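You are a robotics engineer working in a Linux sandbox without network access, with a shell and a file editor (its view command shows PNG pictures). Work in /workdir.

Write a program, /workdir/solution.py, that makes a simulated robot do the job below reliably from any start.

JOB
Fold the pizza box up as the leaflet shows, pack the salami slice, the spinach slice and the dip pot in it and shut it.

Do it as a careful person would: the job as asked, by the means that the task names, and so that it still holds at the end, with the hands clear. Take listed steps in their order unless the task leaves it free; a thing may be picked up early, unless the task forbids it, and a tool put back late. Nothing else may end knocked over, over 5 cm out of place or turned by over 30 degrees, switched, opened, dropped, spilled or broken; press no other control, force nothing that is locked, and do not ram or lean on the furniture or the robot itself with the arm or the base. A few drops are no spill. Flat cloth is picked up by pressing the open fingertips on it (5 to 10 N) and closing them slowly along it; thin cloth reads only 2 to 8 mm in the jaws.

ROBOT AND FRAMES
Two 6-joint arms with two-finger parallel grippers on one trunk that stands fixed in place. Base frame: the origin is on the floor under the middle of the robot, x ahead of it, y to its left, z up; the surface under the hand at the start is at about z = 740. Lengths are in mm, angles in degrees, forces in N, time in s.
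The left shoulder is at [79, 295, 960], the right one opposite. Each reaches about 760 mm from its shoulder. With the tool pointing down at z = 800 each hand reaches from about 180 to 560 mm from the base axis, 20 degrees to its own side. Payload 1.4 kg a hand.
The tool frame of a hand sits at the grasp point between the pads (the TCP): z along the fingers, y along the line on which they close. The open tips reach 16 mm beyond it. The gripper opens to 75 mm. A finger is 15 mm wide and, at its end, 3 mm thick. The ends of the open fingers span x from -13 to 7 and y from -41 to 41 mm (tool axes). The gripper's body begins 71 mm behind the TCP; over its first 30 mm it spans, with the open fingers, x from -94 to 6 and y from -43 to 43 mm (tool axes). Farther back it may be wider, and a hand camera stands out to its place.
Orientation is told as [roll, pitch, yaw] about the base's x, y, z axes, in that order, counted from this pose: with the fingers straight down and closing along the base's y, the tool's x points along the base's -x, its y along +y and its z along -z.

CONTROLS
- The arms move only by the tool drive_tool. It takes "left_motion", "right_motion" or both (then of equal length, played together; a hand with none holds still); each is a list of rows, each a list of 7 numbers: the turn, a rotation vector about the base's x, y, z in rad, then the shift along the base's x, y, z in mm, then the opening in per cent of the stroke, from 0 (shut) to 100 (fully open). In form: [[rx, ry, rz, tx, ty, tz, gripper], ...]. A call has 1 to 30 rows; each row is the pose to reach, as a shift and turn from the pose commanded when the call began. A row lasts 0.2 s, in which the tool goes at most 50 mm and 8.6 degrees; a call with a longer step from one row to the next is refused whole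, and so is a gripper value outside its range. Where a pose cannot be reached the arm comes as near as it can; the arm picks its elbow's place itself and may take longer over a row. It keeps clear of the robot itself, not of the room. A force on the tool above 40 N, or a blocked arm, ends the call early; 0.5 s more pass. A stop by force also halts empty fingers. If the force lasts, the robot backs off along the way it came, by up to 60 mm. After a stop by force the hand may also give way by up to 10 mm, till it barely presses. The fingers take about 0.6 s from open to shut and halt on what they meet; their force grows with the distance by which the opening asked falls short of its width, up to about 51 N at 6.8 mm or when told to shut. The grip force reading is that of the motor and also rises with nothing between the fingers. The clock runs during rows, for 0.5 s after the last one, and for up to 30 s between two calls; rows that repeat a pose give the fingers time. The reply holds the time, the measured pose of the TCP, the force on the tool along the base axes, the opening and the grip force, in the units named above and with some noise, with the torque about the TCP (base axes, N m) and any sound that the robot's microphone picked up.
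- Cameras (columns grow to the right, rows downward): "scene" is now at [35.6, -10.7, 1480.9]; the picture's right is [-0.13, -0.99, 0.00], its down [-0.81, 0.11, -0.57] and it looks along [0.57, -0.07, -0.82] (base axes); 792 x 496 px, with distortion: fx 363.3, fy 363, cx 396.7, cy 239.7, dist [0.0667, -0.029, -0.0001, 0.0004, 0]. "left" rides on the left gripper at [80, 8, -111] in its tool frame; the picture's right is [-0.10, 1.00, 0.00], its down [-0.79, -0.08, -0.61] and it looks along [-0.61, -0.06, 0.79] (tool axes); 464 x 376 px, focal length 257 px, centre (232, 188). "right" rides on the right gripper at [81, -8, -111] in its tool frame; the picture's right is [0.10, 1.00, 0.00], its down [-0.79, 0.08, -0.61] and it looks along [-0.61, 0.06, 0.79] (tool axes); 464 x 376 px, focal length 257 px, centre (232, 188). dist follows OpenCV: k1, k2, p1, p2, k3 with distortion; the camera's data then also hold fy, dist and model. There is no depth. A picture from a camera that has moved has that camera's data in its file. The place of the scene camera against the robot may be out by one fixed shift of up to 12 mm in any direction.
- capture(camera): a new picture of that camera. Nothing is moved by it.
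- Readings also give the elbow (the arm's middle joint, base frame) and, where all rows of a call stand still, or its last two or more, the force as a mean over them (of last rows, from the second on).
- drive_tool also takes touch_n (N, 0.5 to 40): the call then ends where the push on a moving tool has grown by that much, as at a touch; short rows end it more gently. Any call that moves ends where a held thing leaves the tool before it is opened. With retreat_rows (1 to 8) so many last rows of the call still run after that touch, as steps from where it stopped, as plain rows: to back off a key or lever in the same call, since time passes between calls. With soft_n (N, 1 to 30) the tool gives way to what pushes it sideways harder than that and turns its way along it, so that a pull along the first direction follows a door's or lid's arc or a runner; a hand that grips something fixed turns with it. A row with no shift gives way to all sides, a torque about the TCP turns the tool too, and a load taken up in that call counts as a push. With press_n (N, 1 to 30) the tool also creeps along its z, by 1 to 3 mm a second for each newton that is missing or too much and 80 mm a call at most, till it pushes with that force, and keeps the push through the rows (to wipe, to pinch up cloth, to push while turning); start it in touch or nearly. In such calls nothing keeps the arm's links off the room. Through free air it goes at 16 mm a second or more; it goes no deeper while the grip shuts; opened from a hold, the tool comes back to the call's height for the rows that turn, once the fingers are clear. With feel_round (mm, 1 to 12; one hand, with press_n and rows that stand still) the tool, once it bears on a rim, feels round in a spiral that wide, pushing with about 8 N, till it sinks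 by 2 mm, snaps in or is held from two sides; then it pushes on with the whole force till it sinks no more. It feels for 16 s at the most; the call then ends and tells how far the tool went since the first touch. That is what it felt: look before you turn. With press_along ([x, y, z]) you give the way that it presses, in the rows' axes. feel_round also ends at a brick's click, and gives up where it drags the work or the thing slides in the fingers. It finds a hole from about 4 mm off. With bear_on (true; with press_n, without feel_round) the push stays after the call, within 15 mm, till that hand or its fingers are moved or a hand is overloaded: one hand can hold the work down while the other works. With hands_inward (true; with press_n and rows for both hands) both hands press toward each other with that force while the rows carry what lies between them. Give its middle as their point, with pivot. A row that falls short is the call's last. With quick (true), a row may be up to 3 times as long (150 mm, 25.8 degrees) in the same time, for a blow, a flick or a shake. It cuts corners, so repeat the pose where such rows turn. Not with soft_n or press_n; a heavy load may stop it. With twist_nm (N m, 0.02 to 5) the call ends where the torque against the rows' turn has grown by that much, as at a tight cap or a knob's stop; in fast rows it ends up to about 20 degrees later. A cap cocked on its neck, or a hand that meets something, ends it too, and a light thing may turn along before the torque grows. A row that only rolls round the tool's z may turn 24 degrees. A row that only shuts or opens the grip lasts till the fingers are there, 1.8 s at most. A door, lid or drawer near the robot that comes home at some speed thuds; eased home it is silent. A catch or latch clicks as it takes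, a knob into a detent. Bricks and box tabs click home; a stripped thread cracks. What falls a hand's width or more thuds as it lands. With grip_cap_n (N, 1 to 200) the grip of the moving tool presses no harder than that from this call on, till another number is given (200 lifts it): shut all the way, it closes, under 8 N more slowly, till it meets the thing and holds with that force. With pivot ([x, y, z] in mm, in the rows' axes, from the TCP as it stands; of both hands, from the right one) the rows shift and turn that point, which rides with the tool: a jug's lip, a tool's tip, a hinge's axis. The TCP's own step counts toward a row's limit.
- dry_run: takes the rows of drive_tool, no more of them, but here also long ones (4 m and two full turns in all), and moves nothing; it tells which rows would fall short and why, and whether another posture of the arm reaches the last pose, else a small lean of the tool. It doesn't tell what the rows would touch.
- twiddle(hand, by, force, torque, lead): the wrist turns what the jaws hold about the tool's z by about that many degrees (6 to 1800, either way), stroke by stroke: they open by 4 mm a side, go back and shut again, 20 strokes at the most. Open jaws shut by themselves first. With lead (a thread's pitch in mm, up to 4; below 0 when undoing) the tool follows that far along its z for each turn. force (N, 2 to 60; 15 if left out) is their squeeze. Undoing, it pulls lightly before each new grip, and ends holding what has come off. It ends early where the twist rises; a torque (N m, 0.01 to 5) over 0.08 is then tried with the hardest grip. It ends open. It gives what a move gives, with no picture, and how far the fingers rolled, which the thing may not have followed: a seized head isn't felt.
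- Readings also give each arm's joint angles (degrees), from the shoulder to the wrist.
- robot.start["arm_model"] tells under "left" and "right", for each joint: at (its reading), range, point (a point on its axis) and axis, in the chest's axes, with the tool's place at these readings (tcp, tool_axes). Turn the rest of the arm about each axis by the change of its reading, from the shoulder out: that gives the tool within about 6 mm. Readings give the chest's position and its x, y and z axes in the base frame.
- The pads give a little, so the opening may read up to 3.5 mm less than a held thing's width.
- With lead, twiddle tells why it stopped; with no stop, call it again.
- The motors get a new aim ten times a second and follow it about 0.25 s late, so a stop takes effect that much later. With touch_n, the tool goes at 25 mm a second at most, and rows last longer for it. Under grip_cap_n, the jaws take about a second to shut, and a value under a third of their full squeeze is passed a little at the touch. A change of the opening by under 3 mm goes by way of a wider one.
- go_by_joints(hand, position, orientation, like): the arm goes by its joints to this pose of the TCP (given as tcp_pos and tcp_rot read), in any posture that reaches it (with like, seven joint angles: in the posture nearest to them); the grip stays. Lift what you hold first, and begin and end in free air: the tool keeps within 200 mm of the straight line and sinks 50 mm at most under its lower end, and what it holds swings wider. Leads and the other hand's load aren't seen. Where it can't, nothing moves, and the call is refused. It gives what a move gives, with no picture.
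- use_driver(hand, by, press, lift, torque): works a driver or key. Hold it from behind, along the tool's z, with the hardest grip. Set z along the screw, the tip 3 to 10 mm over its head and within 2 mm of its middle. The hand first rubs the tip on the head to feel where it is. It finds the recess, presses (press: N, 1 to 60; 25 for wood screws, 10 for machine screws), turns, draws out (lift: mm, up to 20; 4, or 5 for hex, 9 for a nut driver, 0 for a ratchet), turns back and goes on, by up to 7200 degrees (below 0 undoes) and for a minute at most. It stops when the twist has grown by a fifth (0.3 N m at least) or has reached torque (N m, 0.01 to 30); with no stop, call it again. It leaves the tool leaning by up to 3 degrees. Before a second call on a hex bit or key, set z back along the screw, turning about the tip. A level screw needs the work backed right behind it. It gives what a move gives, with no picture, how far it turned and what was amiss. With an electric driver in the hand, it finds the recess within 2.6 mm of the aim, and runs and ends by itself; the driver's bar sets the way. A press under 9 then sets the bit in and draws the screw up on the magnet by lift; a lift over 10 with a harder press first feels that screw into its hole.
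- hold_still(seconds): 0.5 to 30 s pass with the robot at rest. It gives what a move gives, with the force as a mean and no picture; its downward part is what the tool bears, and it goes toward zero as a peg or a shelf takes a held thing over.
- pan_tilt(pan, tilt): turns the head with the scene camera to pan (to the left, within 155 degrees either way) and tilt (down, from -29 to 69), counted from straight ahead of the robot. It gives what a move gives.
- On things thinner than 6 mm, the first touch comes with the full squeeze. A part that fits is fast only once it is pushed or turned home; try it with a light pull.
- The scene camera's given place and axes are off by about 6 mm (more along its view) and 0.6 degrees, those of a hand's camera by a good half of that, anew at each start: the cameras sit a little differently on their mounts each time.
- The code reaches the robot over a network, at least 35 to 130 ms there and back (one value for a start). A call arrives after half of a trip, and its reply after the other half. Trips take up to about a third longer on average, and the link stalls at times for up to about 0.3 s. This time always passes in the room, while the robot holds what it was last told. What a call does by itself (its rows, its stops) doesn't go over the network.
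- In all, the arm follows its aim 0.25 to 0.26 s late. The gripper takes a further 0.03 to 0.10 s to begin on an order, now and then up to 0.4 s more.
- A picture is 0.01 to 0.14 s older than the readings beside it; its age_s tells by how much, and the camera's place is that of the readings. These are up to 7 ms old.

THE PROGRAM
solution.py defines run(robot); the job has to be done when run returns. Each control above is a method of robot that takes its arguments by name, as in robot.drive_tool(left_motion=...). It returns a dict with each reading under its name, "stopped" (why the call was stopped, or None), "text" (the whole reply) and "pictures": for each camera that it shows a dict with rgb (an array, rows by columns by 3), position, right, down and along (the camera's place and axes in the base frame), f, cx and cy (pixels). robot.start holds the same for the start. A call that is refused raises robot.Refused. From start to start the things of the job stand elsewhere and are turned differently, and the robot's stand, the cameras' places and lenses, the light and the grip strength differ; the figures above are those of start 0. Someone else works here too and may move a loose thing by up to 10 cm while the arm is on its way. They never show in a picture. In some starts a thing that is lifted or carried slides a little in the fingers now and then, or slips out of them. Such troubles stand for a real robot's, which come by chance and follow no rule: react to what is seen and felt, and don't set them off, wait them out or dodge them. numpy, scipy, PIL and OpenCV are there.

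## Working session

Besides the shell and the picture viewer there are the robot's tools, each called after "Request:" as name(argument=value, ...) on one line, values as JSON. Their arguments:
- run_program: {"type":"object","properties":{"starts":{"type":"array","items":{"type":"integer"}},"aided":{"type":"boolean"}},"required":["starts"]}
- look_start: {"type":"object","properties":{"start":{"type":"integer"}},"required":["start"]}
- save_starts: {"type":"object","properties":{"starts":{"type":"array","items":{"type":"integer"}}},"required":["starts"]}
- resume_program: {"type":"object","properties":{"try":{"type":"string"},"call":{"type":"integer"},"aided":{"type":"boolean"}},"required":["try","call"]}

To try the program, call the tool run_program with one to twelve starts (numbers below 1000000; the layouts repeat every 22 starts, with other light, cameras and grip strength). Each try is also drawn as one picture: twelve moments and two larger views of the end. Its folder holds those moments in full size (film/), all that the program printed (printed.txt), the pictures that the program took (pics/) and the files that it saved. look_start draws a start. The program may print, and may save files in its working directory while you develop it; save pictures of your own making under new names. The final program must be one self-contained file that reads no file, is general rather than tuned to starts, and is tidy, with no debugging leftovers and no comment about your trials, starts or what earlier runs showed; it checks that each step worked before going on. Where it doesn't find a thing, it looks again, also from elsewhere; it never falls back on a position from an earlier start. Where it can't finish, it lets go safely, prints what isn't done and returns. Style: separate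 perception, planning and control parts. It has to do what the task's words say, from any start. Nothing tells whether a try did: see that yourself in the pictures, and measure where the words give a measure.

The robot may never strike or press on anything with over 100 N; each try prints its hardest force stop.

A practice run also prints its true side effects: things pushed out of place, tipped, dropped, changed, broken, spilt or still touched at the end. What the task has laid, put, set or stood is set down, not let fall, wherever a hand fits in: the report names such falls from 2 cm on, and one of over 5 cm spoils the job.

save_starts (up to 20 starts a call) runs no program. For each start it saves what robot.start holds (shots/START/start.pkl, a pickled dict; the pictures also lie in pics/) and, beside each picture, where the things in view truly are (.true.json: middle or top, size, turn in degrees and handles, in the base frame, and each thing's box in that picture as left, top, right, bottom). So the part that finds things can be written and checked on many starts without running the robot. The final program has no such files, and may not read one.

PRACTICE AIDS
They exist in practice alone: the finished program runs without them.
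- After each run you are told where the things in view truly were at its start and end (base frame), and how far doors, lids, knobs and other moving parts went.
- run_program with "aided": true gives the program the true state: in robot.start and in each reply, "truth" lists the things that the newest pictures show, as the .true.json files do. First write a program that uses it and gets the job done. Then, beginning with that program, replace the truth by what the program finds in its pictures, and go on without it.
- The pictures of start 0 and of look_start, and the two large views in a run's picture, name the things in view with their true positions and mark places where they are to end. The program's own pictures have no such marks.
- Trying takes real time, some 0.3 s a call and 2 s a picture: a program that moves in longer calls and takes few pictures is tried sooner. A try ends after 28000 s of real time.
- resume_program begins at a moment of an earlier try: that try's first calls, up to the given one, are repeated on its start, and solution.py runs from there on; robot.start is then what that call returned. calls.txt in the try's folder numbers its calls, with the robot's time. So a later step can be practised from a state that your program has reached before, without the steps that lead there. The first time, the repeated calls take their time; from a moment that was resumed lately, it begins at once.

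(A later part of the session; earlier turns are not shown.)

```bash
cd /workdir; cat src/b_see.py
```

```text
# =====================================================================================
# Perception
# =====================================================================================

def ramp(values, none, full):
    return np.clip((values - none) / (full - none), 0, 1)


class View:
    """A hand camera's picture and that camera's pose (x right, y down, z ahead)."""

    def __init__(self, picture, hand, motors, gaps):
        self.hand, self.motors, self.gaps = hand, motors, gaps
        self.camera = pose(np.column_stack([picture[axis] for axis in ("right", "down", "along")]), picture["position"])
        self.focus, self.centre = picture["f"], np.array([picture["cx"], picture["cy"]]) - 0.5
        rgb = cv2.GaussianBlur(np.asarray(picture["rgb"], np.float32), (0, 0), 0.6)
        grey_gripper = np.median(rgb[-32:-4, 150:-150], axis=(0, 1)) * [1, 1, 0.96]
        self.rgb = (rgb * grey_gripper.mean() / grey_gripper / 185).astype(np.float32)
        red, green, blue = np.moveaxis(self.rgb + 0.005, -1, 0)
        self.grey = ramp(blue / red, 0.73, 0.89)
        self.white = self.grey * ramp(blue, 0.36, 0.52)
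        self.wood = red * ramp(green / red, 0.66, 0.74) * ramp(blue / red, 0.85, 0.75) * ramp(blue / green, 0.6, 0.7)
        self.paleness = (blue - 0.45 * red) / 0.4
        self.free = np.ones(red.shape, np.float32)

    def project(self, points, where=np.eye(4)):
        """Pixels of points given in the frame `where`; far outside the picture if behind the camera."""
        local = carry(invert(self.camera) @ where, points)
        return self.centre + self.focus * local[..., :2] / np.maximum(local[..., 2:], 1)

    def rays(self, pixels, where=np.eye(4)):
        """The camera's place and the rays through pixels, in the frame `where`."""
        camera, flat = invert(where) @ self.camera, (pixels - self.centre) / self.focus
        return camera[:3, 3], flat @ camera[:3, :2].T + camera[:3, 2]

    def land(self, pixels, height):
        """Where the rays through pixels meet a level plane."""
        eye, rays = self.rays(pixels)
        return eye + rays * (height - eye[2]) / np.minimum(rays[..., 2:], -0.01)

    @staticmethod
    def read(image, pixels):
        shape, pixels = pixels.shape[:-1], np.clip(pixels, -9, 9999).astype(np.float32)
        pixels = pixels.reshape(-1, shape[-1], 2)
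        return cv2.remap(image, pixels, None, cv2.INTER_LINEAR).reshape(shape + image.shape[2:])

    def shows(self, pixels):
        return self.read(self.free, pixels) > 0.99

    def hide(self, points):
        """Leaves out the part of the picture that a convex thing covers."""
        points = points[carry(invert(self.camera), points)[:, 2] > 15]
        if len(points) > 2:
            hull = cv2.convexHull(self.project(points).astype(np.int32))
            cv2.fillConvexPoly(self.free, hull, 0)
            cv2.polylines(self.free, [hull], True, 0, 6)

    def hide_balls(self, middles, radii):
        for middle, radius in zip(middles, radii):
            self.hide(middle + (radius + 4) * unit(grid(*[[-1, -0.3, 0.3, 1]] * 3)))

    def hide_hand(self, tip, gap):
        finger = np.array([(x, y, z) for x, z, back in ((6, 0, 3), (-6, 0, 3), (6, -72, 25), (-80, -82, 25))
                           for y in (0, back)], float)
        for side in (-1, 1):
            self.hide(carry(tip, (finger + gap / 2 * Y) * [1, side, 1]))
        self.hide(carry(tip, grid([-94, 8], [-gap / 2 - 45, gap / 2 + 45], [-66, -140])))


def find_fingertips(views, expected):
    """Pixels of the two open fingertips, which stay dark while the background changes from view to view."""
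    zoom, span = 4, 30
    brightest, found = np.max([view.rgb[..., 0] for view in views], 0), []
    for middle in expected:
        pixels = middle + grid(*[np.arange(-span, span, 1 / zoom)] * 2)[:, ::-1].reshape(2 * span * zoom, -1, 2)
        patch = View.read(brightest, pixels)
        finger = np.percentile(patch, 10)
        around = cv2.dilate(cv2.blur(patch, (9, 9)), np.ones((31, 31)))
        dark = (patch < (finger + around) / 2) & (patch < 0.75) | (around < 1.5 * finger)
        _, labels, sizes, _ = cv2.connectedComponentsWithStats(dark.astype(np.uint8))
        if len(sizes) < 2:
            return None
        blob = pixels[labels == 1 + sizes[1:, cv2.CC_STAT_AREA].argmax()]
        found.append(blob[:50 * zoom ** 2].mean(0))
    return np.array(found)


class Outline:
    """The points at which a view should show a white face of the box ending, with probes to either side."""

    def __init__(self, view, box, reach):
        self.reach, frames = reach, box.frames()
        eye, _ = view.rays(view.centre, box.where)
        self.panel = np.repeat(np.arange(len(PANELS)), [2 * len(panel.rim) for panel in PANELS.values()])
        self.flat = np.vstack([panel.rim + s * CARD / 2 * UP for panel in PANELS.values() for s in (1, -1)])
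        ways = np.vstack([panel.rim_way @ frames[name][:3, :3].T for name, panel in PANELS.items() for _ in (1, -1)])
        points = self.points(box)
        across = unit(np.cross(ways, points - eye))
        seen = [box.meet(eye, points + step * across - eye) for step in (reach, 0.25, -0.25, -reach)]
        whites = np.array([white for _, white in seen])
        keep = (whites[0] == whites[1]) & (np.abs(whites[1] - whites[2]) == 1) & (whites[2] == whites[3])
        nearest = np.minimum(seen[1][0], seen[2][0])
        keep &= np.abs(nearest - 1) < 0.03
        keep &= np.abs((ways * unit(points - eye)).sum(1)) < 0.93
        self.inward = (across * np.where(whites[0], 1, -1)[:, None])[keep]
        self.panel, self.flat, self.ways = self.panel[keep], self.flat[keep], ways[keep]

    def points(self, box):
        moves = np.array(list(box.frames().values()))[self.panel]
        return (moves[:, :3, :3] @ self.flat[..., None])[..., 0] + moves[:, :3, 3]

    def match(self, view, box, span):
        """For each point: whether it shows, whether an edge is found within `span` pixels, where, and its normal."""
        points = self.points(box)
        pixels = view.project(points, box.where)
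        normals = unit((view.project(points + self.ways, box.where) - pixels)[:, ::-1] * [1, -1] + 1e-9)
        normals *= np.sign(((view.project(points + self.inward, box.where) - pixels) * normals).sum(1))[:, None]
        steps = np.arange(-span - 3, span + 3.1, 0.5)
        lines = pixels[:, None] + steps[:, None] * normals[:, None]
        pale, white, shown = view.read(view.paleness, lines), view.read(view.white, lines), view.shows(lines)
        rise = pale[:, 8:-4] - pale[:, 4:-8]
        likely = rise * white[:, 12:] * (1.2 - np.minimum(white[:, 3:-9], white[:, :-12])) * shown[:, 12:] * shown[:, :-12]
        likely *= 1 - 0.4 * (steps[6:-6] / span) ** 2
        rows, best = np.arange(len(points)), np.clip(likely.argmax(1), 2, rise.shape[1] - 3)
        best += np.argmax([rise[rows, best + k] for k in (-1, 0, 1)], 0) - 1
        before, peak, after = (rise[rows, best + k] for k in (-1, 0, 1))
        offset = steps[6:-6][best] + np.clip(0.25 * (after - before) / np.maximum(2 * peak - before - after, 1e-4), -0.5, 0.5)
        shows = shown[:, len(steps) // 2 - 6] & shown[:, len(steps) // 2 + 6]
        return shows, shows & (likely.max(1) > 0.08), pixels + offset[:, None] * normals, normals


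def search_shape(probes, around, spans, step, doubt=0.3):
    """The place near `around` (within spans of x, y and yaw) at which a shape shows best, and its score.
    Each probe is a view, an image that is bright on the shape, points on its rim and steps into it."""
    moves = grid(*(np.arange(-(span // size), span // size + 1) * size for span, size in zip(spans, (step, step, step / 2.5))))
    places = around @ on_table(*moves.T, -TABLE)
    scores = -((moves / np.maximum(spans, 1)) ** 2).sum(1)
    for view, image, rim, inward in probes:
        for part in np.array_split(np.arange(len(places)), 1 + len(places) // 1000):
            inside, outside = (view.project(rim + sense * inward, places[part]) for sense in (1, -1))
            contrast = view.read(image, inside) - view.read(image, outside)
            scores[part] += ((contrast - doubt) * view.shows(inside) * view.shows(outside)).sum(1)
    return places[scores.argmax()], scores.max()


def search_place(views, box, span, swing):
    """The box shifted by up to `span` and turned by up to `swing` to where its outline fits best."""
    step, probes = max(span / 16, 3.0), []
    for view in views:
        outline = Outline(view, box, step if step > 3 else 1.5)
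        some = slice(None, None, int(step / 2))
        probes.append((view, view.white, outline.points(box)[some], outline.reach * outline.inward[some]))
    return replace(box, where=search_shape(probes, box.where, (span, span, swing), step)[0])


def likeness(views, boxes, moving=PANELS):
    """How well each of some boxes, which differ in the `moving` panels, covers what looks like card."""
    swept = np.vstack([carry(box.where, box.cloud(moving)) for box in boxes])
    scores = np.zeros(len(boxes))
    for view in views:
        area = np.zeros_like(view.free)
        cv2.fillConvexPoly(area, cv2.convexHull(np.clip(view.project(swept), -999, 1999).astype(np.int32)), 1)
        rows, columns = np.nonzero(area * view.free)
        stride = 1 + len(rows) // 5000
        rows, columns = rows[::stride], columns[::stride]
        pixels, card = np.column_stack([columns, rows]), (0.75 * view.grey + 0.25 * view.white)[rows, columns] - 0.6
        behind, still = boxes[0].meet(*view.rays(pixels, boxes[0].where), [name for name in PANELS if name not in moving])
        for index, box in enumerate(boxes):
            depth, white = box.meet(*view.rays(pixels, box.where), moving)
            scores[index] += card @ (np.where(depth < behind, white, still) > 0)
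    return scores


def search_angle(views, box, names):
    """The box with some creases at the one angle at which it looks most like the pictures."""
    moving = list(names)
    for other, panel in PANELS.items():
        moving += [other] * (panel.parent in moving and other not in moving)
    angles = np.arange(-10, 112, 2.5)
    boxes = [box.folded(dict.fromkeys(names, angle)) for angle in angles]
    return boxes[np.argmax(likeness(views, boxes, moving) - np.abs(angles - box.angles[names[0]]) / 5)]


def search_box(views, box, unknown):
    """The box with its unknown creases and, in turn with them, its place fitted to the pictures."""
    if len(unknown) > 1:
        box = search_angle(views, box, unknown)
    for _ in range(2):
        for name in unknown:
            box = search_angle(views, box, [name])
        box = search_place(views, box, 15, 5)
    return box


def fit_outline(view, guess, model, count):
    """Fits a model to the edges in a view, beginning with those of the box `guess`. `model` turns `count`
    parameters, which scatter about zero by one, into a camera pose and a box. Gives the parameters,
    their covariance, and how many outline points should show and how many fit."""
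    values, box = np.zeros(count), guess
    for span, widest in ((9, 60), (5, 5), (3, 3)):
        outline = Outline(view, box, 1.6)
        shows, found, edges, normals = outline.match(view, box, span)

        def misses(trial):
            view.camera, shape = model(trial)
            return ((view.project(outline.points(shape), shape.where) - edges) * normals).sum(1) * found

        slopes = np.column_stack([misses(values + 0.05 * way) for way in np.eye(count)])
        slopes = (slopes - misses(values)[:, None]) / 0.05
        for scale in np.geomspace(widest, max(span / 6, 0.6), 10):
            miss = misses(values)
            weights = 0.4 / (1 + (miss / scale) ** 2) ** 2
            sharpness = slopes.T @ (weights[:, None] * slopes) + np.eye(count)
            values -= np.linalg.solve(sharpness, slopes.T @ (weights * miss) + values)
        view.camera, box = model(values)
    return values, invert(sharpness), shows.sum(), (shows & found & (np.abs(misses(values)) < 1.6)).sum()


class Tracker:
    """One Gaussian belief about the box's place, its creases, and the errors of both arms and their cameras."""

    CREASES = [name for name in PANELS if name != "floor" and not name.endswith("tab")]
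    PLACE, ANGLES, ERRORS = slice(0, 3), slice(3, 17), {"left": slice(17, 32), "right": slice(32, 47)}
    FINGERTIPS = np.array([[4, -39.5, -1.5], [4, 39.5, -1.5]])

    def __init__(self):
        self.state = np.r_[350, np.zeros(46)]
        self.covariance = np.diag(np.r_[30, 30, 8, [0.3] * 14, Arm.ERROR_SPREADS, Arm.ERROR_SPREADS] ** 2)
        self.mounts, self.leaflet, self.locked = {}, None, np.zeros(len(self.state), bool)
        self.calibrate_arms()

    @property
    def box(self):
        return self.box_at(self.state)

    def box_at(self, state):
        return Box(on_table(*state[self.PLACE])).folded(dict(zip(self.CREASES, state[self.ANGLES])))

    def camera_at(self, state, view):
        arm, errors = copy.copy(ARMS[view.hand]), state[self.ERRORS[view.hand]]
        arm.calibrate(errors)
        askew = about(self.FINGERTIPS.mean(0), from_vector(errors[12:]))
        return arm.forward(arm.from_motors(view.motors[view.hand])) @ askew @ self.mounts[view.hand]

    def calibrate_arms(self):
        for hand, arm in ARMS.items():
            arm.calibrate(self.state[self.ERRORS[hand]].copy())

    def find_mount(self, views):
        """Shifts a camera on its hand till the open fingertips show where they do in its first pictures."""
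        view = views[0]
        nominal = invert(IDEAL_ARMS[view.hand].forward(view.motors[view.hand])) @ view.camera

        def fingertips(by):
            view.camera = shift(by) @ nominal
            return view.project(self.FINGERTIPS)

        found = find_fingertips(views, fingertips(NOWHERE))
        by = NOWHERE if found is None else least_squares(lambda by: (fingertips(by) - found).ravel(), NOWHERE).x
        self.mounts[view.hand] = shift(by) @ nominal

    def prepare(self, view):
        """Places a view's camera and leaves the robot itself out of its picture."""
        view.camera, other = self.camera_at(self.state, view), ARMS[other_hand(view.hand)]
        view.free[:] = 1
        view.hide_hand(view.camera @ invert(self.mounts[view.hand]), view.gaps[view.hand])
        view.hide_balls(other.balls(other.from_motors(view.motors[other.name]), view.gaps[other.name]), other.radii)
        view.hide(grid(*np.linspace(*BEAM, 9).T))
        if self.leaflet is not None:
            view.hide(carry(self.leaflet, grid(np.linspace(-215, 215, 9), np.linspace(-4, 285, 9)) @ [X, LEAFLET_FACE]))
        return view

    def expect(self, box):
        angles = [box.angles[name] for name in self.CREASES]
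        self.state = np.r_[box.where[:2, 3], yaw_of(box.where), angles, self.state[self.ANGLES.stop:]]

    def lock(self, angles):
        """From now on these creases stay at these angles."""
        self.expect(self.box.folded(angles))
        self.locked[self.ANGLES] = [name in angles for name in self.CREASES]
        self.covariance = self.covariance * np.outer(~self.locked, ~self.locked) + np.diag(0.1 * self.locked)

    def loosen(self, by, unknown=()):
        """Allows for the box having shifted by about that much, and for creases having changed."""
        creases = [6.0 if name in unknown or PANELS[name].parent in unknown else by / 6 for name in self.CREASES]
        self.covariance = self.covariance + np.diag(np.r_[by, by, by / 3, creases, np.zeros(30)] ** 2 * ~self.locked)

    def update(self, view, guess):
        """Takes in a view if it bears out the guess. Gives None where it shows too little to tell."""
        root, target = np.linalg.cholesky(self.covariance), carry(view.camera, 250 * UP)

        def model(values):
            state = self.state + root @ values[6:]
            jitter = shift(0.5 * values[:3]) @ about(target, from_vector(0.18 * values[3:6]))
            return jitter @ self.camera_at(state, view), self.box_at(state)

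        values, spread, shown, fitting = fit_outline(view, guess, model, len(self.state) + 6)
        if fitting < 0.55 * shown - 20:
            return False
        if fitting < 0.55 * shown or shown < 50:
            return None
        self.state, self.covariance = self.state + root @ values[6:], root @ spread[6:, 6:] @ root.T
        self.calibrate_arms()
        return True

    def refine(self, view, by):
        """Takes in a close view of a box that may have shifted by a little; false if it is elsewhere."""
        self.loosen(by)
        return self.update(view, self.box if by < 3 else search_place([view], self.box, 2 * by, by / 2)) is not False

    def follow(self, views, unknown):
        """Finds the box near where it is expected, or else farther off, and the angles of the unknown creases."""
        before, state, covariance = self.box, self.state, self.covariance
        for span, swing in ((30, 9), (140, 50)):
            shapes = [before] + [before.sprung(unknown, 0.55)] * bool(unknown and span > 30)
            starts = [search_place([self.prepare(view) for view in views], shape, span, swing) for shape in shapes]
            starts += [before] * bool(unknown and max(apart(starts[0].where, before.where)) > 8)
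            guesses = [search_box(views, start, unknown) for start in starts]
            guess = guesses[likeness(views, guesses).argmax()]
            self.loosen(6, unknown)
            self.expect(guess)
            if sum(bool(self.update(self.prepare(view), self.box)) for view in views) >= 2:
                return True
            self.state, self.covariance = state, covariance
            self.calibrate_arms()
        return False

    def find(self, views):
        """Finds the flat blank anywhere before the robot, and the arms' errors with it. Gives the views that fit."""
        self.expect(search_place([self.prepare(view) for view in views[::2]], Box(on_table(350, 50, 0)), 240, 180))
        return [view for view in views if self.update(view, search_place([self.prepare(view)], self.box, 60, 9))]


def rectangle(size, height, step):
    """Points on a level rectangle's rim, and steps into it."""
    rim, inward = [], []
    for across, along in ((X, Y), (-X, Y), (Y, X), (-Y, X)):
        half = np.r_[size[:2], 0] / 2
        for t in np.arange(step / 2 - half @ along, half @ along, step):
            rim.append(half * across + t * along + height * UP)
            inward.append(-across)
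    return np.array(rim), np.array(inward)


def find_fixtures(views, box):
    """The table's near right corner and the leaflet's foot (x along them, y away from the robot), and the board."""
    for view in views:
        for panel in PANELS.values():
            view.hide(carry(box.where, panel.corners))

    def locate(image, rim, inward, around, spans, doubt):
        for step, reach in ((16, 12), (4, 5)):
            probes = [(view, image(view), rim, reach * inward) for view in views]
            around, score = search_shape(probes, around, spans, step, doubt)
            spans = np.minimum(spans, (24, 24, 8))
        return around if score > 4 else None

    edge = locate(lambda view: view.wood, grid(np.arange(-400, 600, 20), [0], [0]), Y, on_table(200, 0, -90), (0, 200, 80), 0.15)
    if edge is None:
        return None, None, None
    foot, side = grid(np.arange(-195, 196, 30), [0], [0]), np.arange(20, 150, 30)[:, None] * LEAFLET_FACE
    leaflet = locate(lambda view: view.white, np.vstack([foot, side - 210 * X, side + 210 * X]),
                     np.repeat([LEAFLET_FACE, X, -X], [len(foot), len(side), len(side)], 0), edge @ shift(400 * Y), (450, 160, 25), 0.3)
    board = locate(lambda view: -view.wood - view.white, *rectangle(BOARD, BOARD[2], 30),
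                   on_table(600, -100, 0), (250, 320, 90), 0.15)
    if board is None:
        return None, None, None
    beside_board = edge @ shift(carry(invert(edge) @ board, rectangle(BOARD, 0, 5)[0])[:, 0].max() * X)
    corner = locate(lambda view: view.wood - view.grey, grid([0], np.arange(10, 500, 15), [0]), -X,
                    beside_board @ shift(200 * X), (192, 0, 0), 0.3)
    return beside_board if corner is None else corner, leaflet, board


def food_images(view, name):
    """Where a picture has the colours of a slice or of the pot's label, and those that only this food has."""
    red, green, blue = np.moveaxis(view.rgb + 0.02, -1, 0)
    if name == "dip pot":
        label = ramp(green / red, 1.1, 1.3) * ramp(blue / red, 0.9, 1.05)
        return label, label
    table = np.median(np.r_[(green - blue)[view.wood > 0.35], [0.13] * 3000])
    baked = np.maximum(ramp(green - blue, 1.15 * table, 1.65 * table), ramp(red - blue, 3 * table, 3.6 * table)).astype(np.float32)
    if name == "salami slice":
        return baked, ramp(green / red, 0.58, 0.48)
    leaves = ramp(green / red, 1.0, 1.15) * ramp(blue / red, 0.95, 0.8)
    return np.maximum(baked, leaves), leaves


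SLICE = np.vstack([grid([-24.5, 24.5], [-56, 52], [0, 17]), grid([-24, 24], [54], [15]), grid([-22, 22], [48], [20])])
LABEL = turn(UP, np.arange(0, 360, 10)) @ [21, 0, 24]


def silhouette(view, solid, where, reach):
    """Points round a convex solid as a view shows it, and steps into it."""
    pixels = view.project(solid, where)
    hull = cv2.convexHull(pixels.astype(np.float32), returnPoints=False)[:, 0]
    hull = np.r_[hull, hull[0]]
    lengths = np.r_[0, np.cumsum(np.linalg.norm(np.diff(pixels[hull], axis=0), axis=1))]
    rim = np.column_stack([np.interp(np.linspace(0, lengths[-1], 50), lengths, axis) for axis in solid[hull].T])
    across = unit(np.cross(np.gradient(rim, axis=0), rim - view.rays(view.centre, where)[0]) + 1e-9)
    return rim, reach * across * np.sign((across * (solid.mean(0) - rim)).sum(1))[:, None]


def find_food(views, name, around, span, support):
    """The pose of a food's underside within `span` of `around`, or None. `support` tells how high things lie at a place."""
    solid, swing = (LABEL, 0) if name == "dip pot" else (SLICE, 90)
    marks = grid([-12, -6, 0, 6, 12], np.linspace(-0.3, 0.3, 9) * FOODS[name][1], [solid[1, 2]])
    images = [food_images(view, name) for view in views]

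    def fit(start, reach, spans, step):
        return search_shape([(view, shape, *silhouette(view, solid, start, reach)) for view, (shape, _) in zip(views, images)],
                            start, spans, step, 0.15)

    rim, inward = rectangle(FOODS[name], solid[1, 2], 12) if swing else (LABEL, -unit(LABEL * [1, 1, 0]))
    probes = [probe for view, (shape, own) in zip(views, images) for probe in ((view, shape, rim, 7 * inward), (view, own, marks + 25 * X, -25 * X))]
    around = search_shape(probes, on_table(*around[:2, 3], yaw_of(around), support(around)), (span, span, swing), 8, 0.15)[0]
    starts = [fit(around @ on_table(0, 0, flip, -TABLE), 4, (24, 24, swing / 8), 4)[0] for flip in {0, 2 * swing}]
    where, score = max((fit(start, 2, (4, 4, swing / 40), 1) for start in starts), key=lambda found: found[1])
    pixels = [view.project(marks, where) for view in views]
    marked = max((view.read(own, at) * view.shows(at)).mean() for view, (_, own), at in zip(views, images, pixels))
    return where if score > 5 and marked > 0.1 else None
```

```bash
cd /workdir; cat dev/lib.py dev/pm.py dev/mkfix.py dev/job.py dev/tap.py; cat dev/mk
```

```text
import sys,glob,pickle,time;sys.path.insert(0,'/workdir/dev')
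from util import loadpic,truth,Image
for f in sorted(glob.glob('/workdir/src/*.py')): exec(compile(open(f).read(),f,'exec'))
np.set_printoptions(suppress=True,linewidth=200,precision=2)
def campose(c): return pose(np.array([c['right'],c['down'],c['along']]).T,c['position'])
def rundir(n,s=None): return glob.glob(f'/workdir/runs/{n:03d}_start{"*" if s is None else s}')[0]
def shots(R,off=0):
    """(hand, picture, log entry, driver) for each hand picture of a run"""
    L=pickle.load(open(R+'/log.pkl','rb'));out=[];k=0
    for f in sorted(glob.glob(R+'/pics/*_left.png')+glob.glob(R+'/pics/*_right.png')):
        h=f[:-4].split('_')[-1];c=loadpic(f);c['file']=f
        for j in range(k,len(L)):
            d=Driver.__new__(Driver);d.reply=L[j]['o']
            if np.linalg.norm(carry(invert(d.reading(h)),c['position'])-[80.5,8*ARMS[h].side,-111])<1.5: out.append((h,c,L[min(j+1,len(L)-1)],d));k=j;break
    return out
def overlay(view,box,span=3,zoom=1):
    im=np.clip(view.rgb*185*(.55+.45*view.free[...,None]),0,255).astype(np.uint8);im=cv2.resize(im,None,fx=zoom,fy=zoom,interpolation=cv2.INTER_CUBIC)
    o=Outline(view,box,1.6);s,f,e,n=o.match(view,box,span);p=view.project(o.points(box),box.where);good=f&(abs(((p-e)*n).sum(1))<1.6)
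    for q,g in zip(p[s],good[s]): cv2.circle(im,tuple(((q+.5)*zoom*4-2).astype(int).tolist()),4,(0,200,0) if g else (255,0,0),-1,shift=2)
    return im
def sheet(ims,cols,scale=1):
    ims=[cv2.resize(i,None,fx=scale,fy=scale,interpolation=cv2.INTER_AREA) for i in ims];ims+=[ims[0]*0]*(-len(ims)%cols)
    Image.fromarray(np.vstack([np.hstack(ims[k:k+cols]) for k in range(0,len(ims),cols)])).save('/tmp/a.png')
def truebox(T):
    b=T['pizza box'];return Box(on_table(*b['centre'][:2],b['yaw'])).folded({n:T[n]['now'] for n in PANELS if n in T})
def load(R):
    out=[]
    for h,c,e,d in shots(R):
        v=View(c,h,{g:d.read_joints(g) for g in HANDS},{g:d.gap(g) for g in HANDS});v.T=e['T'];v.file=c['file'];out.append(v)
    return out
def xyw(W): return np.r_[W[:2,3],yaw_of(W)].round(1) if W is not None else None
def surveyed(i):
    V=load(rundir(50,i));t=Tracker()
    for h in HANDS: t.find_mount([v for v in V if v.hand==h])
    ok=t.find(V);return t,V,ok
def restore(R,n):
    S=pickle.load(open(f'{R}/state_{n}.pkl','rb'));t=Tracker();t.__dict__.update(S['tracker']);t.calibrate_arms();room=Room();room.__dict__.update(S['room']);return t,room,S
def records(R,kind):
    C=pickle.load(open(R+'/rec.pkl','rb'));F=sorted(glob.glob(R+'/pics/*_left.png')+glob.glob(R+'/pics/*_right.png'),key=lambda f:int(f.split('/')[-1].split('_')[0]));F=F[len(F)-len(C['views']):]
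    for k,n,d,idx,a in C['calls']:
        if k==kind:
            t=Tracker();t.__dict__.update(d);t.calibrate_arms()
            def views(idx=idx):
                V=[]
                for i in idx:
                    p,h,m,g,T=C['views'][i];v=View(dict(p,rgb=np.array(Image.open(F[i]).convert('RGB'))),h,m,g);v.T=T;V.append(t.prepare(v))
                return V
            yield n,t,views,a
"""planner mock with oracle perception: python3 pm.py START..."""
from lib import *
import traceback,lib
from k0 import Rt,rpy,Ro,margin as kmargin
class Mock:
    class Refused(Exception): pass
    def __init__(s,st): s.start=dict(st);s.o=dict(st);s.n=0;s.rows=0;s.notes=[]
    def out(s,text=''): s.n+=1;s.o=dict(s.o,text=text,stopped=None);return s.o
    def drive_tool(s,**k):
        for h in HANDS:
            if h+'_motion' in k:
                p,R=np.array(s.o[h+'_tcp_pos']),Rt(s.o[h+'_tcp_rot']);s.o=dict(s.o);rows=np.array(k[h+'_motion']);s.rows+=len(rows)
                P=pose(Ro.from_rotvec(rows[:,:3]).as_matrix()@R,p+rows[:,3:6])@TIP;m=IDEAL_ARMS[h].slack(IDEAL_ARMS[h].joints(P)).min();r=rows[-1]
                if m<0: LINE.append('UNREACH%s%.1f%s'%(h[0],m,'/'.join(f.name for f in traceback.extract_stack()[-7:-3])))
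                s.o[h+'_tcp_pos']=list(p+r[3:6]);s.o[h+'_tcp_rot']=list(rpy(Ro.from_rotvec(r[:3]).as_matrix()@R));s.o[h+'_finger_gap']=r[6]*.75
                if len(rows)==1 and r[6]==0: s.o[h+'_finger_gap']=50 if k.get('grip_cap_n') else 3
        return s.out()
    def hold_still(s,**k): return s.out('click click')
def say(*a): print(*a,flush=True)
def oracle(i,seed=0):
    T=truth(i);st=pickle.load(open(f'/workdir/shots/{i}/start.pkl','rb'));m=Mock(st);job=Job(m);W=lambda t,h=0,dy=0:on_table(*t['centre'][:2],t['yaw']+dy,h);dice=np.random.default_rng(seed)
    def survey():
        job.tracker.expect(Box(W(T['pizza box'])));job.room.furnish(*FIX[i])
        for n in FOODS: job.room.things[n]=(W(T[n],10,-90),FOODS[n])
        job.hands.park(*HANDS)
    class V:
        def __init__(s,h): s.camera=job.hands.tip(h)@shift([80,0,-127])
        def hide(s,p): pass
    done=set()
    def follow(views,names):
        b=job.box
        if len(names)==1 and b.angles[names[0]]>50 and names[0] not in done and 'ear' not in names[0]: done.add(names[0]);b=b.folded({names[0]:36})
        if names==('back wall','lid') and b.angles['lid']<60: b=b.folded({'back wall':33,'lid':30})
        if 'lid flap' not in names or len(names)==1: b=replace(b,where=b.where@on_table(*dice.normal(0,[3,3,1.2]),-TABLE))
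        job.tracker.expect(b);return True
    job.survey=survey;job.locate=lambda n:None;job.hands.snap=V;job.tracker.follow=follow;job.tracker.refine=lambda *v:True;job.tracker.prepare=lambda v:v
    route=job.room.route
    def rt(arm,a,b,gap,others):
        way=route(arm,a,b,gap,others);mm=job.room.margin(arm,way,arm.aim(way),gap,others)
        if mm.min()<-3: LINE.append('ROUTE%.0f(%.0f,%.0f)%s'%(mm.min(),mm[0],mm[-1],'/'.join(f.name for f in traceback.extract_stack()[-4:-2])))
        return way
    job.room.route=rt
    return job,m
FIX=pickle.load(open('/workdir/dev/fix2.pkl','rb'))
lib.find_food=lambda v,n,around,*a:around
lib.print=lambda *a:LINE.append('"%s"'%a)
def watch(name,show):
    f=globals()[name]
    def g(*a,**k):
        t0=time.time();r=f(*a,**k);LINE.append(show(r,a));return r
    setattr(lib,name,g)
LINE=[]
watch('find_station',lambda r,a:'ST%.0f'%r[0]+('' if r[1] is None else '[%d,%d,%d]'%tuple(xyw(r[1]).round())))
watch('plan_slide',lambda r,a:'SL%s%d%s'%(r[0][0],len(r[2]),'p' if r[1].squeeze else ''))
watch('plan_drag',lambda r,a:'DRAG%s%d'%(r[0][0],len(r[1])))
if __name__=='__main__':
  for i in map(int,sys.argv[1:]):
    job,m=oracle(i%22,i);f=job.fold;p=job.pack;t0=time.time()
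    def fold(step): LINE.append('|'+''.join(w[0] for w in step.title.split()[2:])+':');f(step)
    def pack(n): LINE.append('|'+n[:3]+':');return p(n)
    job.fold,job.pack=fold,pack;ar=job.arrange
    def arrange(*a):
        r=ar(*a);LINE.append('%s%.0f'%(r.hand[0],r.margin) if r else 'NONE');return r
    job.arrange=arrange
    try: job.run()
    except Exception: traceback.print_exc()
    say(i,' '.join(LINE).replace('(0s)','').replace('(1s)',''),'calls',m.n,'rows',m.rows,'t',round(time.time()-t0));LINE.clear()
from lib import *
import os
F=pickle.load(open('fix2.pkl','rb')) if os.path.exists('fix2.pkl') else {}
S=None
for i in range(11):
    if i not in F:
        S=S or pickle.load(open('/tmp/surv.pkl','rb'));t,V=S[i];t.calibrate_arms();F[i]=find_fixtures([t.prepare(v) for v in V],t.box)
for R in sorted(glob.glob('/workdir/runs/*_start*')):
    i=int(R.split('start')[1])%22
    fs=sorted(glob.glob(R+'/state_*.pkl'),key=lambda f:int(f.split('_')[-1][:-4]))
    if i not in F and fs:
        r=pickle.load(open(fs[0],'rb'))['room']
        if r.get('corner') is not None: F[i]=(r['corner'],r['leaflet'],r['things']['board'][0])
pickle.dump(F,open('fix2.pkl','wb'));print(sorted(F))
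import base64,zlib,time,traceback,builtins
def xyw(W): return '%.0f,%.0f,%.1f'%(*W[:2,3],yaw_of(W)) if W is not None else None
def short(n): return ''.join(w[0] for w in n.split())
def hook(owner,name,after=None,before=None):
    f=owner[name] if isinstance(owner,dict) else getattr(owner,name)
    def g(*a,**k):
        t0=time.process_time()
        if before: before(*a)
        r=f(*a,**k)
        if after: after(r,time.process_time()-t0,*a)
        return r
    owner.__setitem__(name,g) if isinstance(owner,dict) else setattr(owner,name,g)
class Halt(Exception): pass
def main(t):
    G=globals();G['print']=lambda *a:(t.say('PRINT',*a),builtins.print(*a) if not str(a[0]).startswith('Trying') else 0)
    job=Job(t);h=job.hands;G['JOB']=job
    if STATE:
        S=pickle.loads(zlib.decompress(base64.b64decode(STATE)));t.n=S['n'];t.T={**S['T'],**t.T}
        job.tracker.__dict__.update(S['tracker']);job.tracker.calibrate_arms();job.room.__dict__.update(S['room']);job.packed=S['packed']
        if 'table_edge' in S['room'] and job.room.corner is None: job.room.furnish(on_table(628,-425,-45),job.room.leaflet,job.room.things['board'][0])
        job.steps=job.steps[len(job.steps)-S['left']:];h.told,h.opening,h.trim=S['drv'];h.reply=t.o=S['o'];job.survey=lambda:0
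    def save():
        pickle.dump(dict(n=t.n,T=t.T,tracker=job.tracker.__dict__,room=job.room.__dict__,packed=job.packed,left=len(job.steps),drv=(h.told,h.opening,h.trim),
                         o={k:v for k,v in h.reply.items() if k not in('pictures','truth')}),open('state_%d.pkl'%t.n,'wb'))
    persist=job.persist
    def per(n,attempt):
        def att():
            save();title=job.steps[0].title if job.steps else 'pack%d'%len(job.packed);t.say('==',t.n,title,'clock %.0f'%h.reply['clock'])
            if STOP and STOP in title or t.n>MAXN: raise Halt()
            try: return attempt()
            except Trouble as e: t.say('TROUBLE',e);raise
        return persist(n,att)
    job.persist=per
    Q=[]
    def state(tag,names=()):
        o=[tag,t.n,*Q];Q.clear();b=job.box
        if t.aided and 'pizza box' in t.T: o+=['err',xyw(invert(t.box())@b.where)]+['%s %.0f(%.0f)'%(short(n),b.angles[n],t.T[n]['now']) for n in PANELS if n in t.T and (n in names or abs(b.angles[n]-t.T[n]['now'])>6)]
        else: o+=[xyw(b.where)]+['%s %.0f'%(short(n),b.angles[n]) for n in names]
        t.say(*o)
    hook(G,'fit_outline',lambda r,dt,v,*a:Q.append('%s%d/%d~%d'%(v.hand[0],r[3],r[2],r[0]@r[0])))
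    hook(h,'measure',lambda r,dt,*a:state('M',a));hook(Tracker,'refine',lambda r,dt,*a:state('R'))
    def fix(r,dt,*a):
        state('S');T=t.T;o=['FIX',*map(xyw,r)]
        if 'leaflet' in T and r[1] is not None: o+=['err',xyw(invert(on_table(*T['leaflet']['centre'][:2],T['leaflet']['yaw'])@shift([0,-96,0]))@r[1])]
        b=T.get('dark wooden board')
        if b and r[2] is not None: o+=[xyw(invert(on_table(*b['centre'][:2],b['yaw']))@r[2])]
        t.say(*o)
    hook(G,'find_fixtures',fix)
    def food(r,dt,V,n,*a):
        T=t.T.get(n);t.say('F',t.n,n[:3],len(V),xyw(r),*(['err',xyw(invert(on_table(*T['centre'][:2],T['yaw']-90))@r)] if T and r is not None else []))
    hook(G,'find_food',food)
    hook(job,'arrange',lambda r,dt,*a:r and t.say('A',r.hand,'%.1f'%r.margin,'cost %.1f'%r.cost,'%.0fs'%dt))
    hook(G,'find_station',lambda r,dt,*a:t.say('ST %.1f'%r[0],xyw(r[1])))
    hook(G,'plan_slide',lambda r,dt,*a:t.say('SL',r[0],r[1].point,len(r[2]),xyw(r[2][-1]) if len(r[2]) else ''))
    REC=dict(views=[],calls=[])
    def newview(r,dt,v,p,hand,m,g): v.index=len(REC['views']);REC['views'].append(({k:x for k,x in p.items() if k!='rgb'},hand,m,g,dict(t.T)))
    hook(View,'__init__',newview)
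    def rec(kind): return lambda tr,V,a:REC['calls'].append((kind,t.n,copy.deepcopy(tr.__dict__),[v.index for v in (V if kind=='follow' else [V])],a))
    hook(Tracker,'follow',before=rec('follow'));hook(Tracker,'refine',before=rec('refine'))
    hook(G,'find_food',before=lambda V,n,around,span,*a:REC['calls'].append(('food',t.n,copy.deepcopy(job.tracker.__dict__),[v.index for v in V],(n,around,span))))
    if 'extra' in G: extra(t,job)
    try: job.run()
    except Halt: pass
    except Exception: t.say(traceback.format_exc())
    save()
    pickle.dump(REC,open('rec.pkl','wb'))


# ---------------- dev only ----------------
import pickle
class Tap:
    def __init__(s,r):
        s.r=r;s.start=r.start;s.Refused=r.Refused;s.n=0;s.T={};s.log=[];s.f=open('log.txt','w');s.prev={};s.o={};s.aided='truth' in r.start;s.note(r.start,'start',{})
        global TAP;TAP=s
    def say(s,*a): s.f.write(' '.join(map(str,a))+'\n');s.f.flush()
    def box(s):
        t=s.T['pizza box'];return on_table(*t['centre'][:2],t['yaw'])
    def angle(s,n): return s.T.get(n,{'now':15})['now']
    def note(s,o,name,k):
        for t in o.get('truth') or []: s.T[t['name'].replace('pizza box ','')]=t
        if 'left_tcp_pos' in o: s.o=o
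        s.log.append(dict(n=s.n,o={k:v for k,v in s.o.items() if k not in('pictures','truth')},T=dict(s.T)))
        out=[s.n]
        for h in HANDS:
            if h+'_motion' in k:
                out+=[h[0],'g%.0f/%.0f'%(o[h+'_finger_gap'],o[h+'_gripper_force'])]
                if 'pizza box' in s.T:
                    B=invert(s.box());d=Driver.__new__(Driver);d.reply=o
                    out+=['F%d,%d,%d'%tuple((B[:3,:3]@o[h+'_wrist_force']).round()),'@%d,%d,%d'%tuple((B@d.tip(h))[:3,3].round())]
        for n,t in s.T.items():
            v='%.0f'%t['now'] if 'now' in t else '%d,%d,%d'%(*t['centre'][:2],t['yaw'])+('/%d'%t['tilt'] if t.get('tilt') else '') if n=='pizza box' else None
            if v in('-0','1','-1'): v='0'
            if v and s.prev.get(n,'0')!=v: out.append(''.join(w[0] for w in n.split())+'='+v)
            s.prev[n]=v
        ex=[l for l in o.get('text','').split('\n') if l and not l.startswith(('left_','right_','clock','chest','head','left joints','right joints','stops so far'))]
        if name in('drive_tool','hold_still'): out+=ex
        if len(out)>1: s.say(*out)
    def __getattr__(s,name):
        def call(**k):
            o=getattr(s.r,name)(**k);s.n+=1;s.note(o,name,k);return o
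        return call
def run(robot):
    t=Tap(robot)
    try: main(t)
    except Trouble as e: t.say('TROUBLE',e)
    finally: pickle.dump(t.log,open('log.pkl','wb'))
#!/usr/bin/env python3
"""mk [stop=TEXT] [from=RUN_START/N] [max=N] [x=devfile]"""
import sys,glob,base64,zlib
a=dict(x.split('=') for x in sys.argv[1:]);W='/workdir/'
s=''.join(open(f).read() for f in sorted(glob.glob(W+'src/*.py'))+[W+'dev/tap.py',W+'dev/job.py']+([W+'dev/'+a['x']+'.py'] if 'x' in a else []))
st=None
if 'from' in a:
    r,n=a['from'].split('/');r,i=r.split('_');st=base64.b64encode(zlib.compress(open(f'{W}runs/{int(r):03d}_start{i}/state_{n}.pkl','rb').read())).decode()
open(W+'solution.py','w').write(s+f"\nSTATE={st!r}\nSTOP={a.get('stop')!r}\nMAXN={a.get('max',9999)}\n")
compile(s,'s','exec')
```

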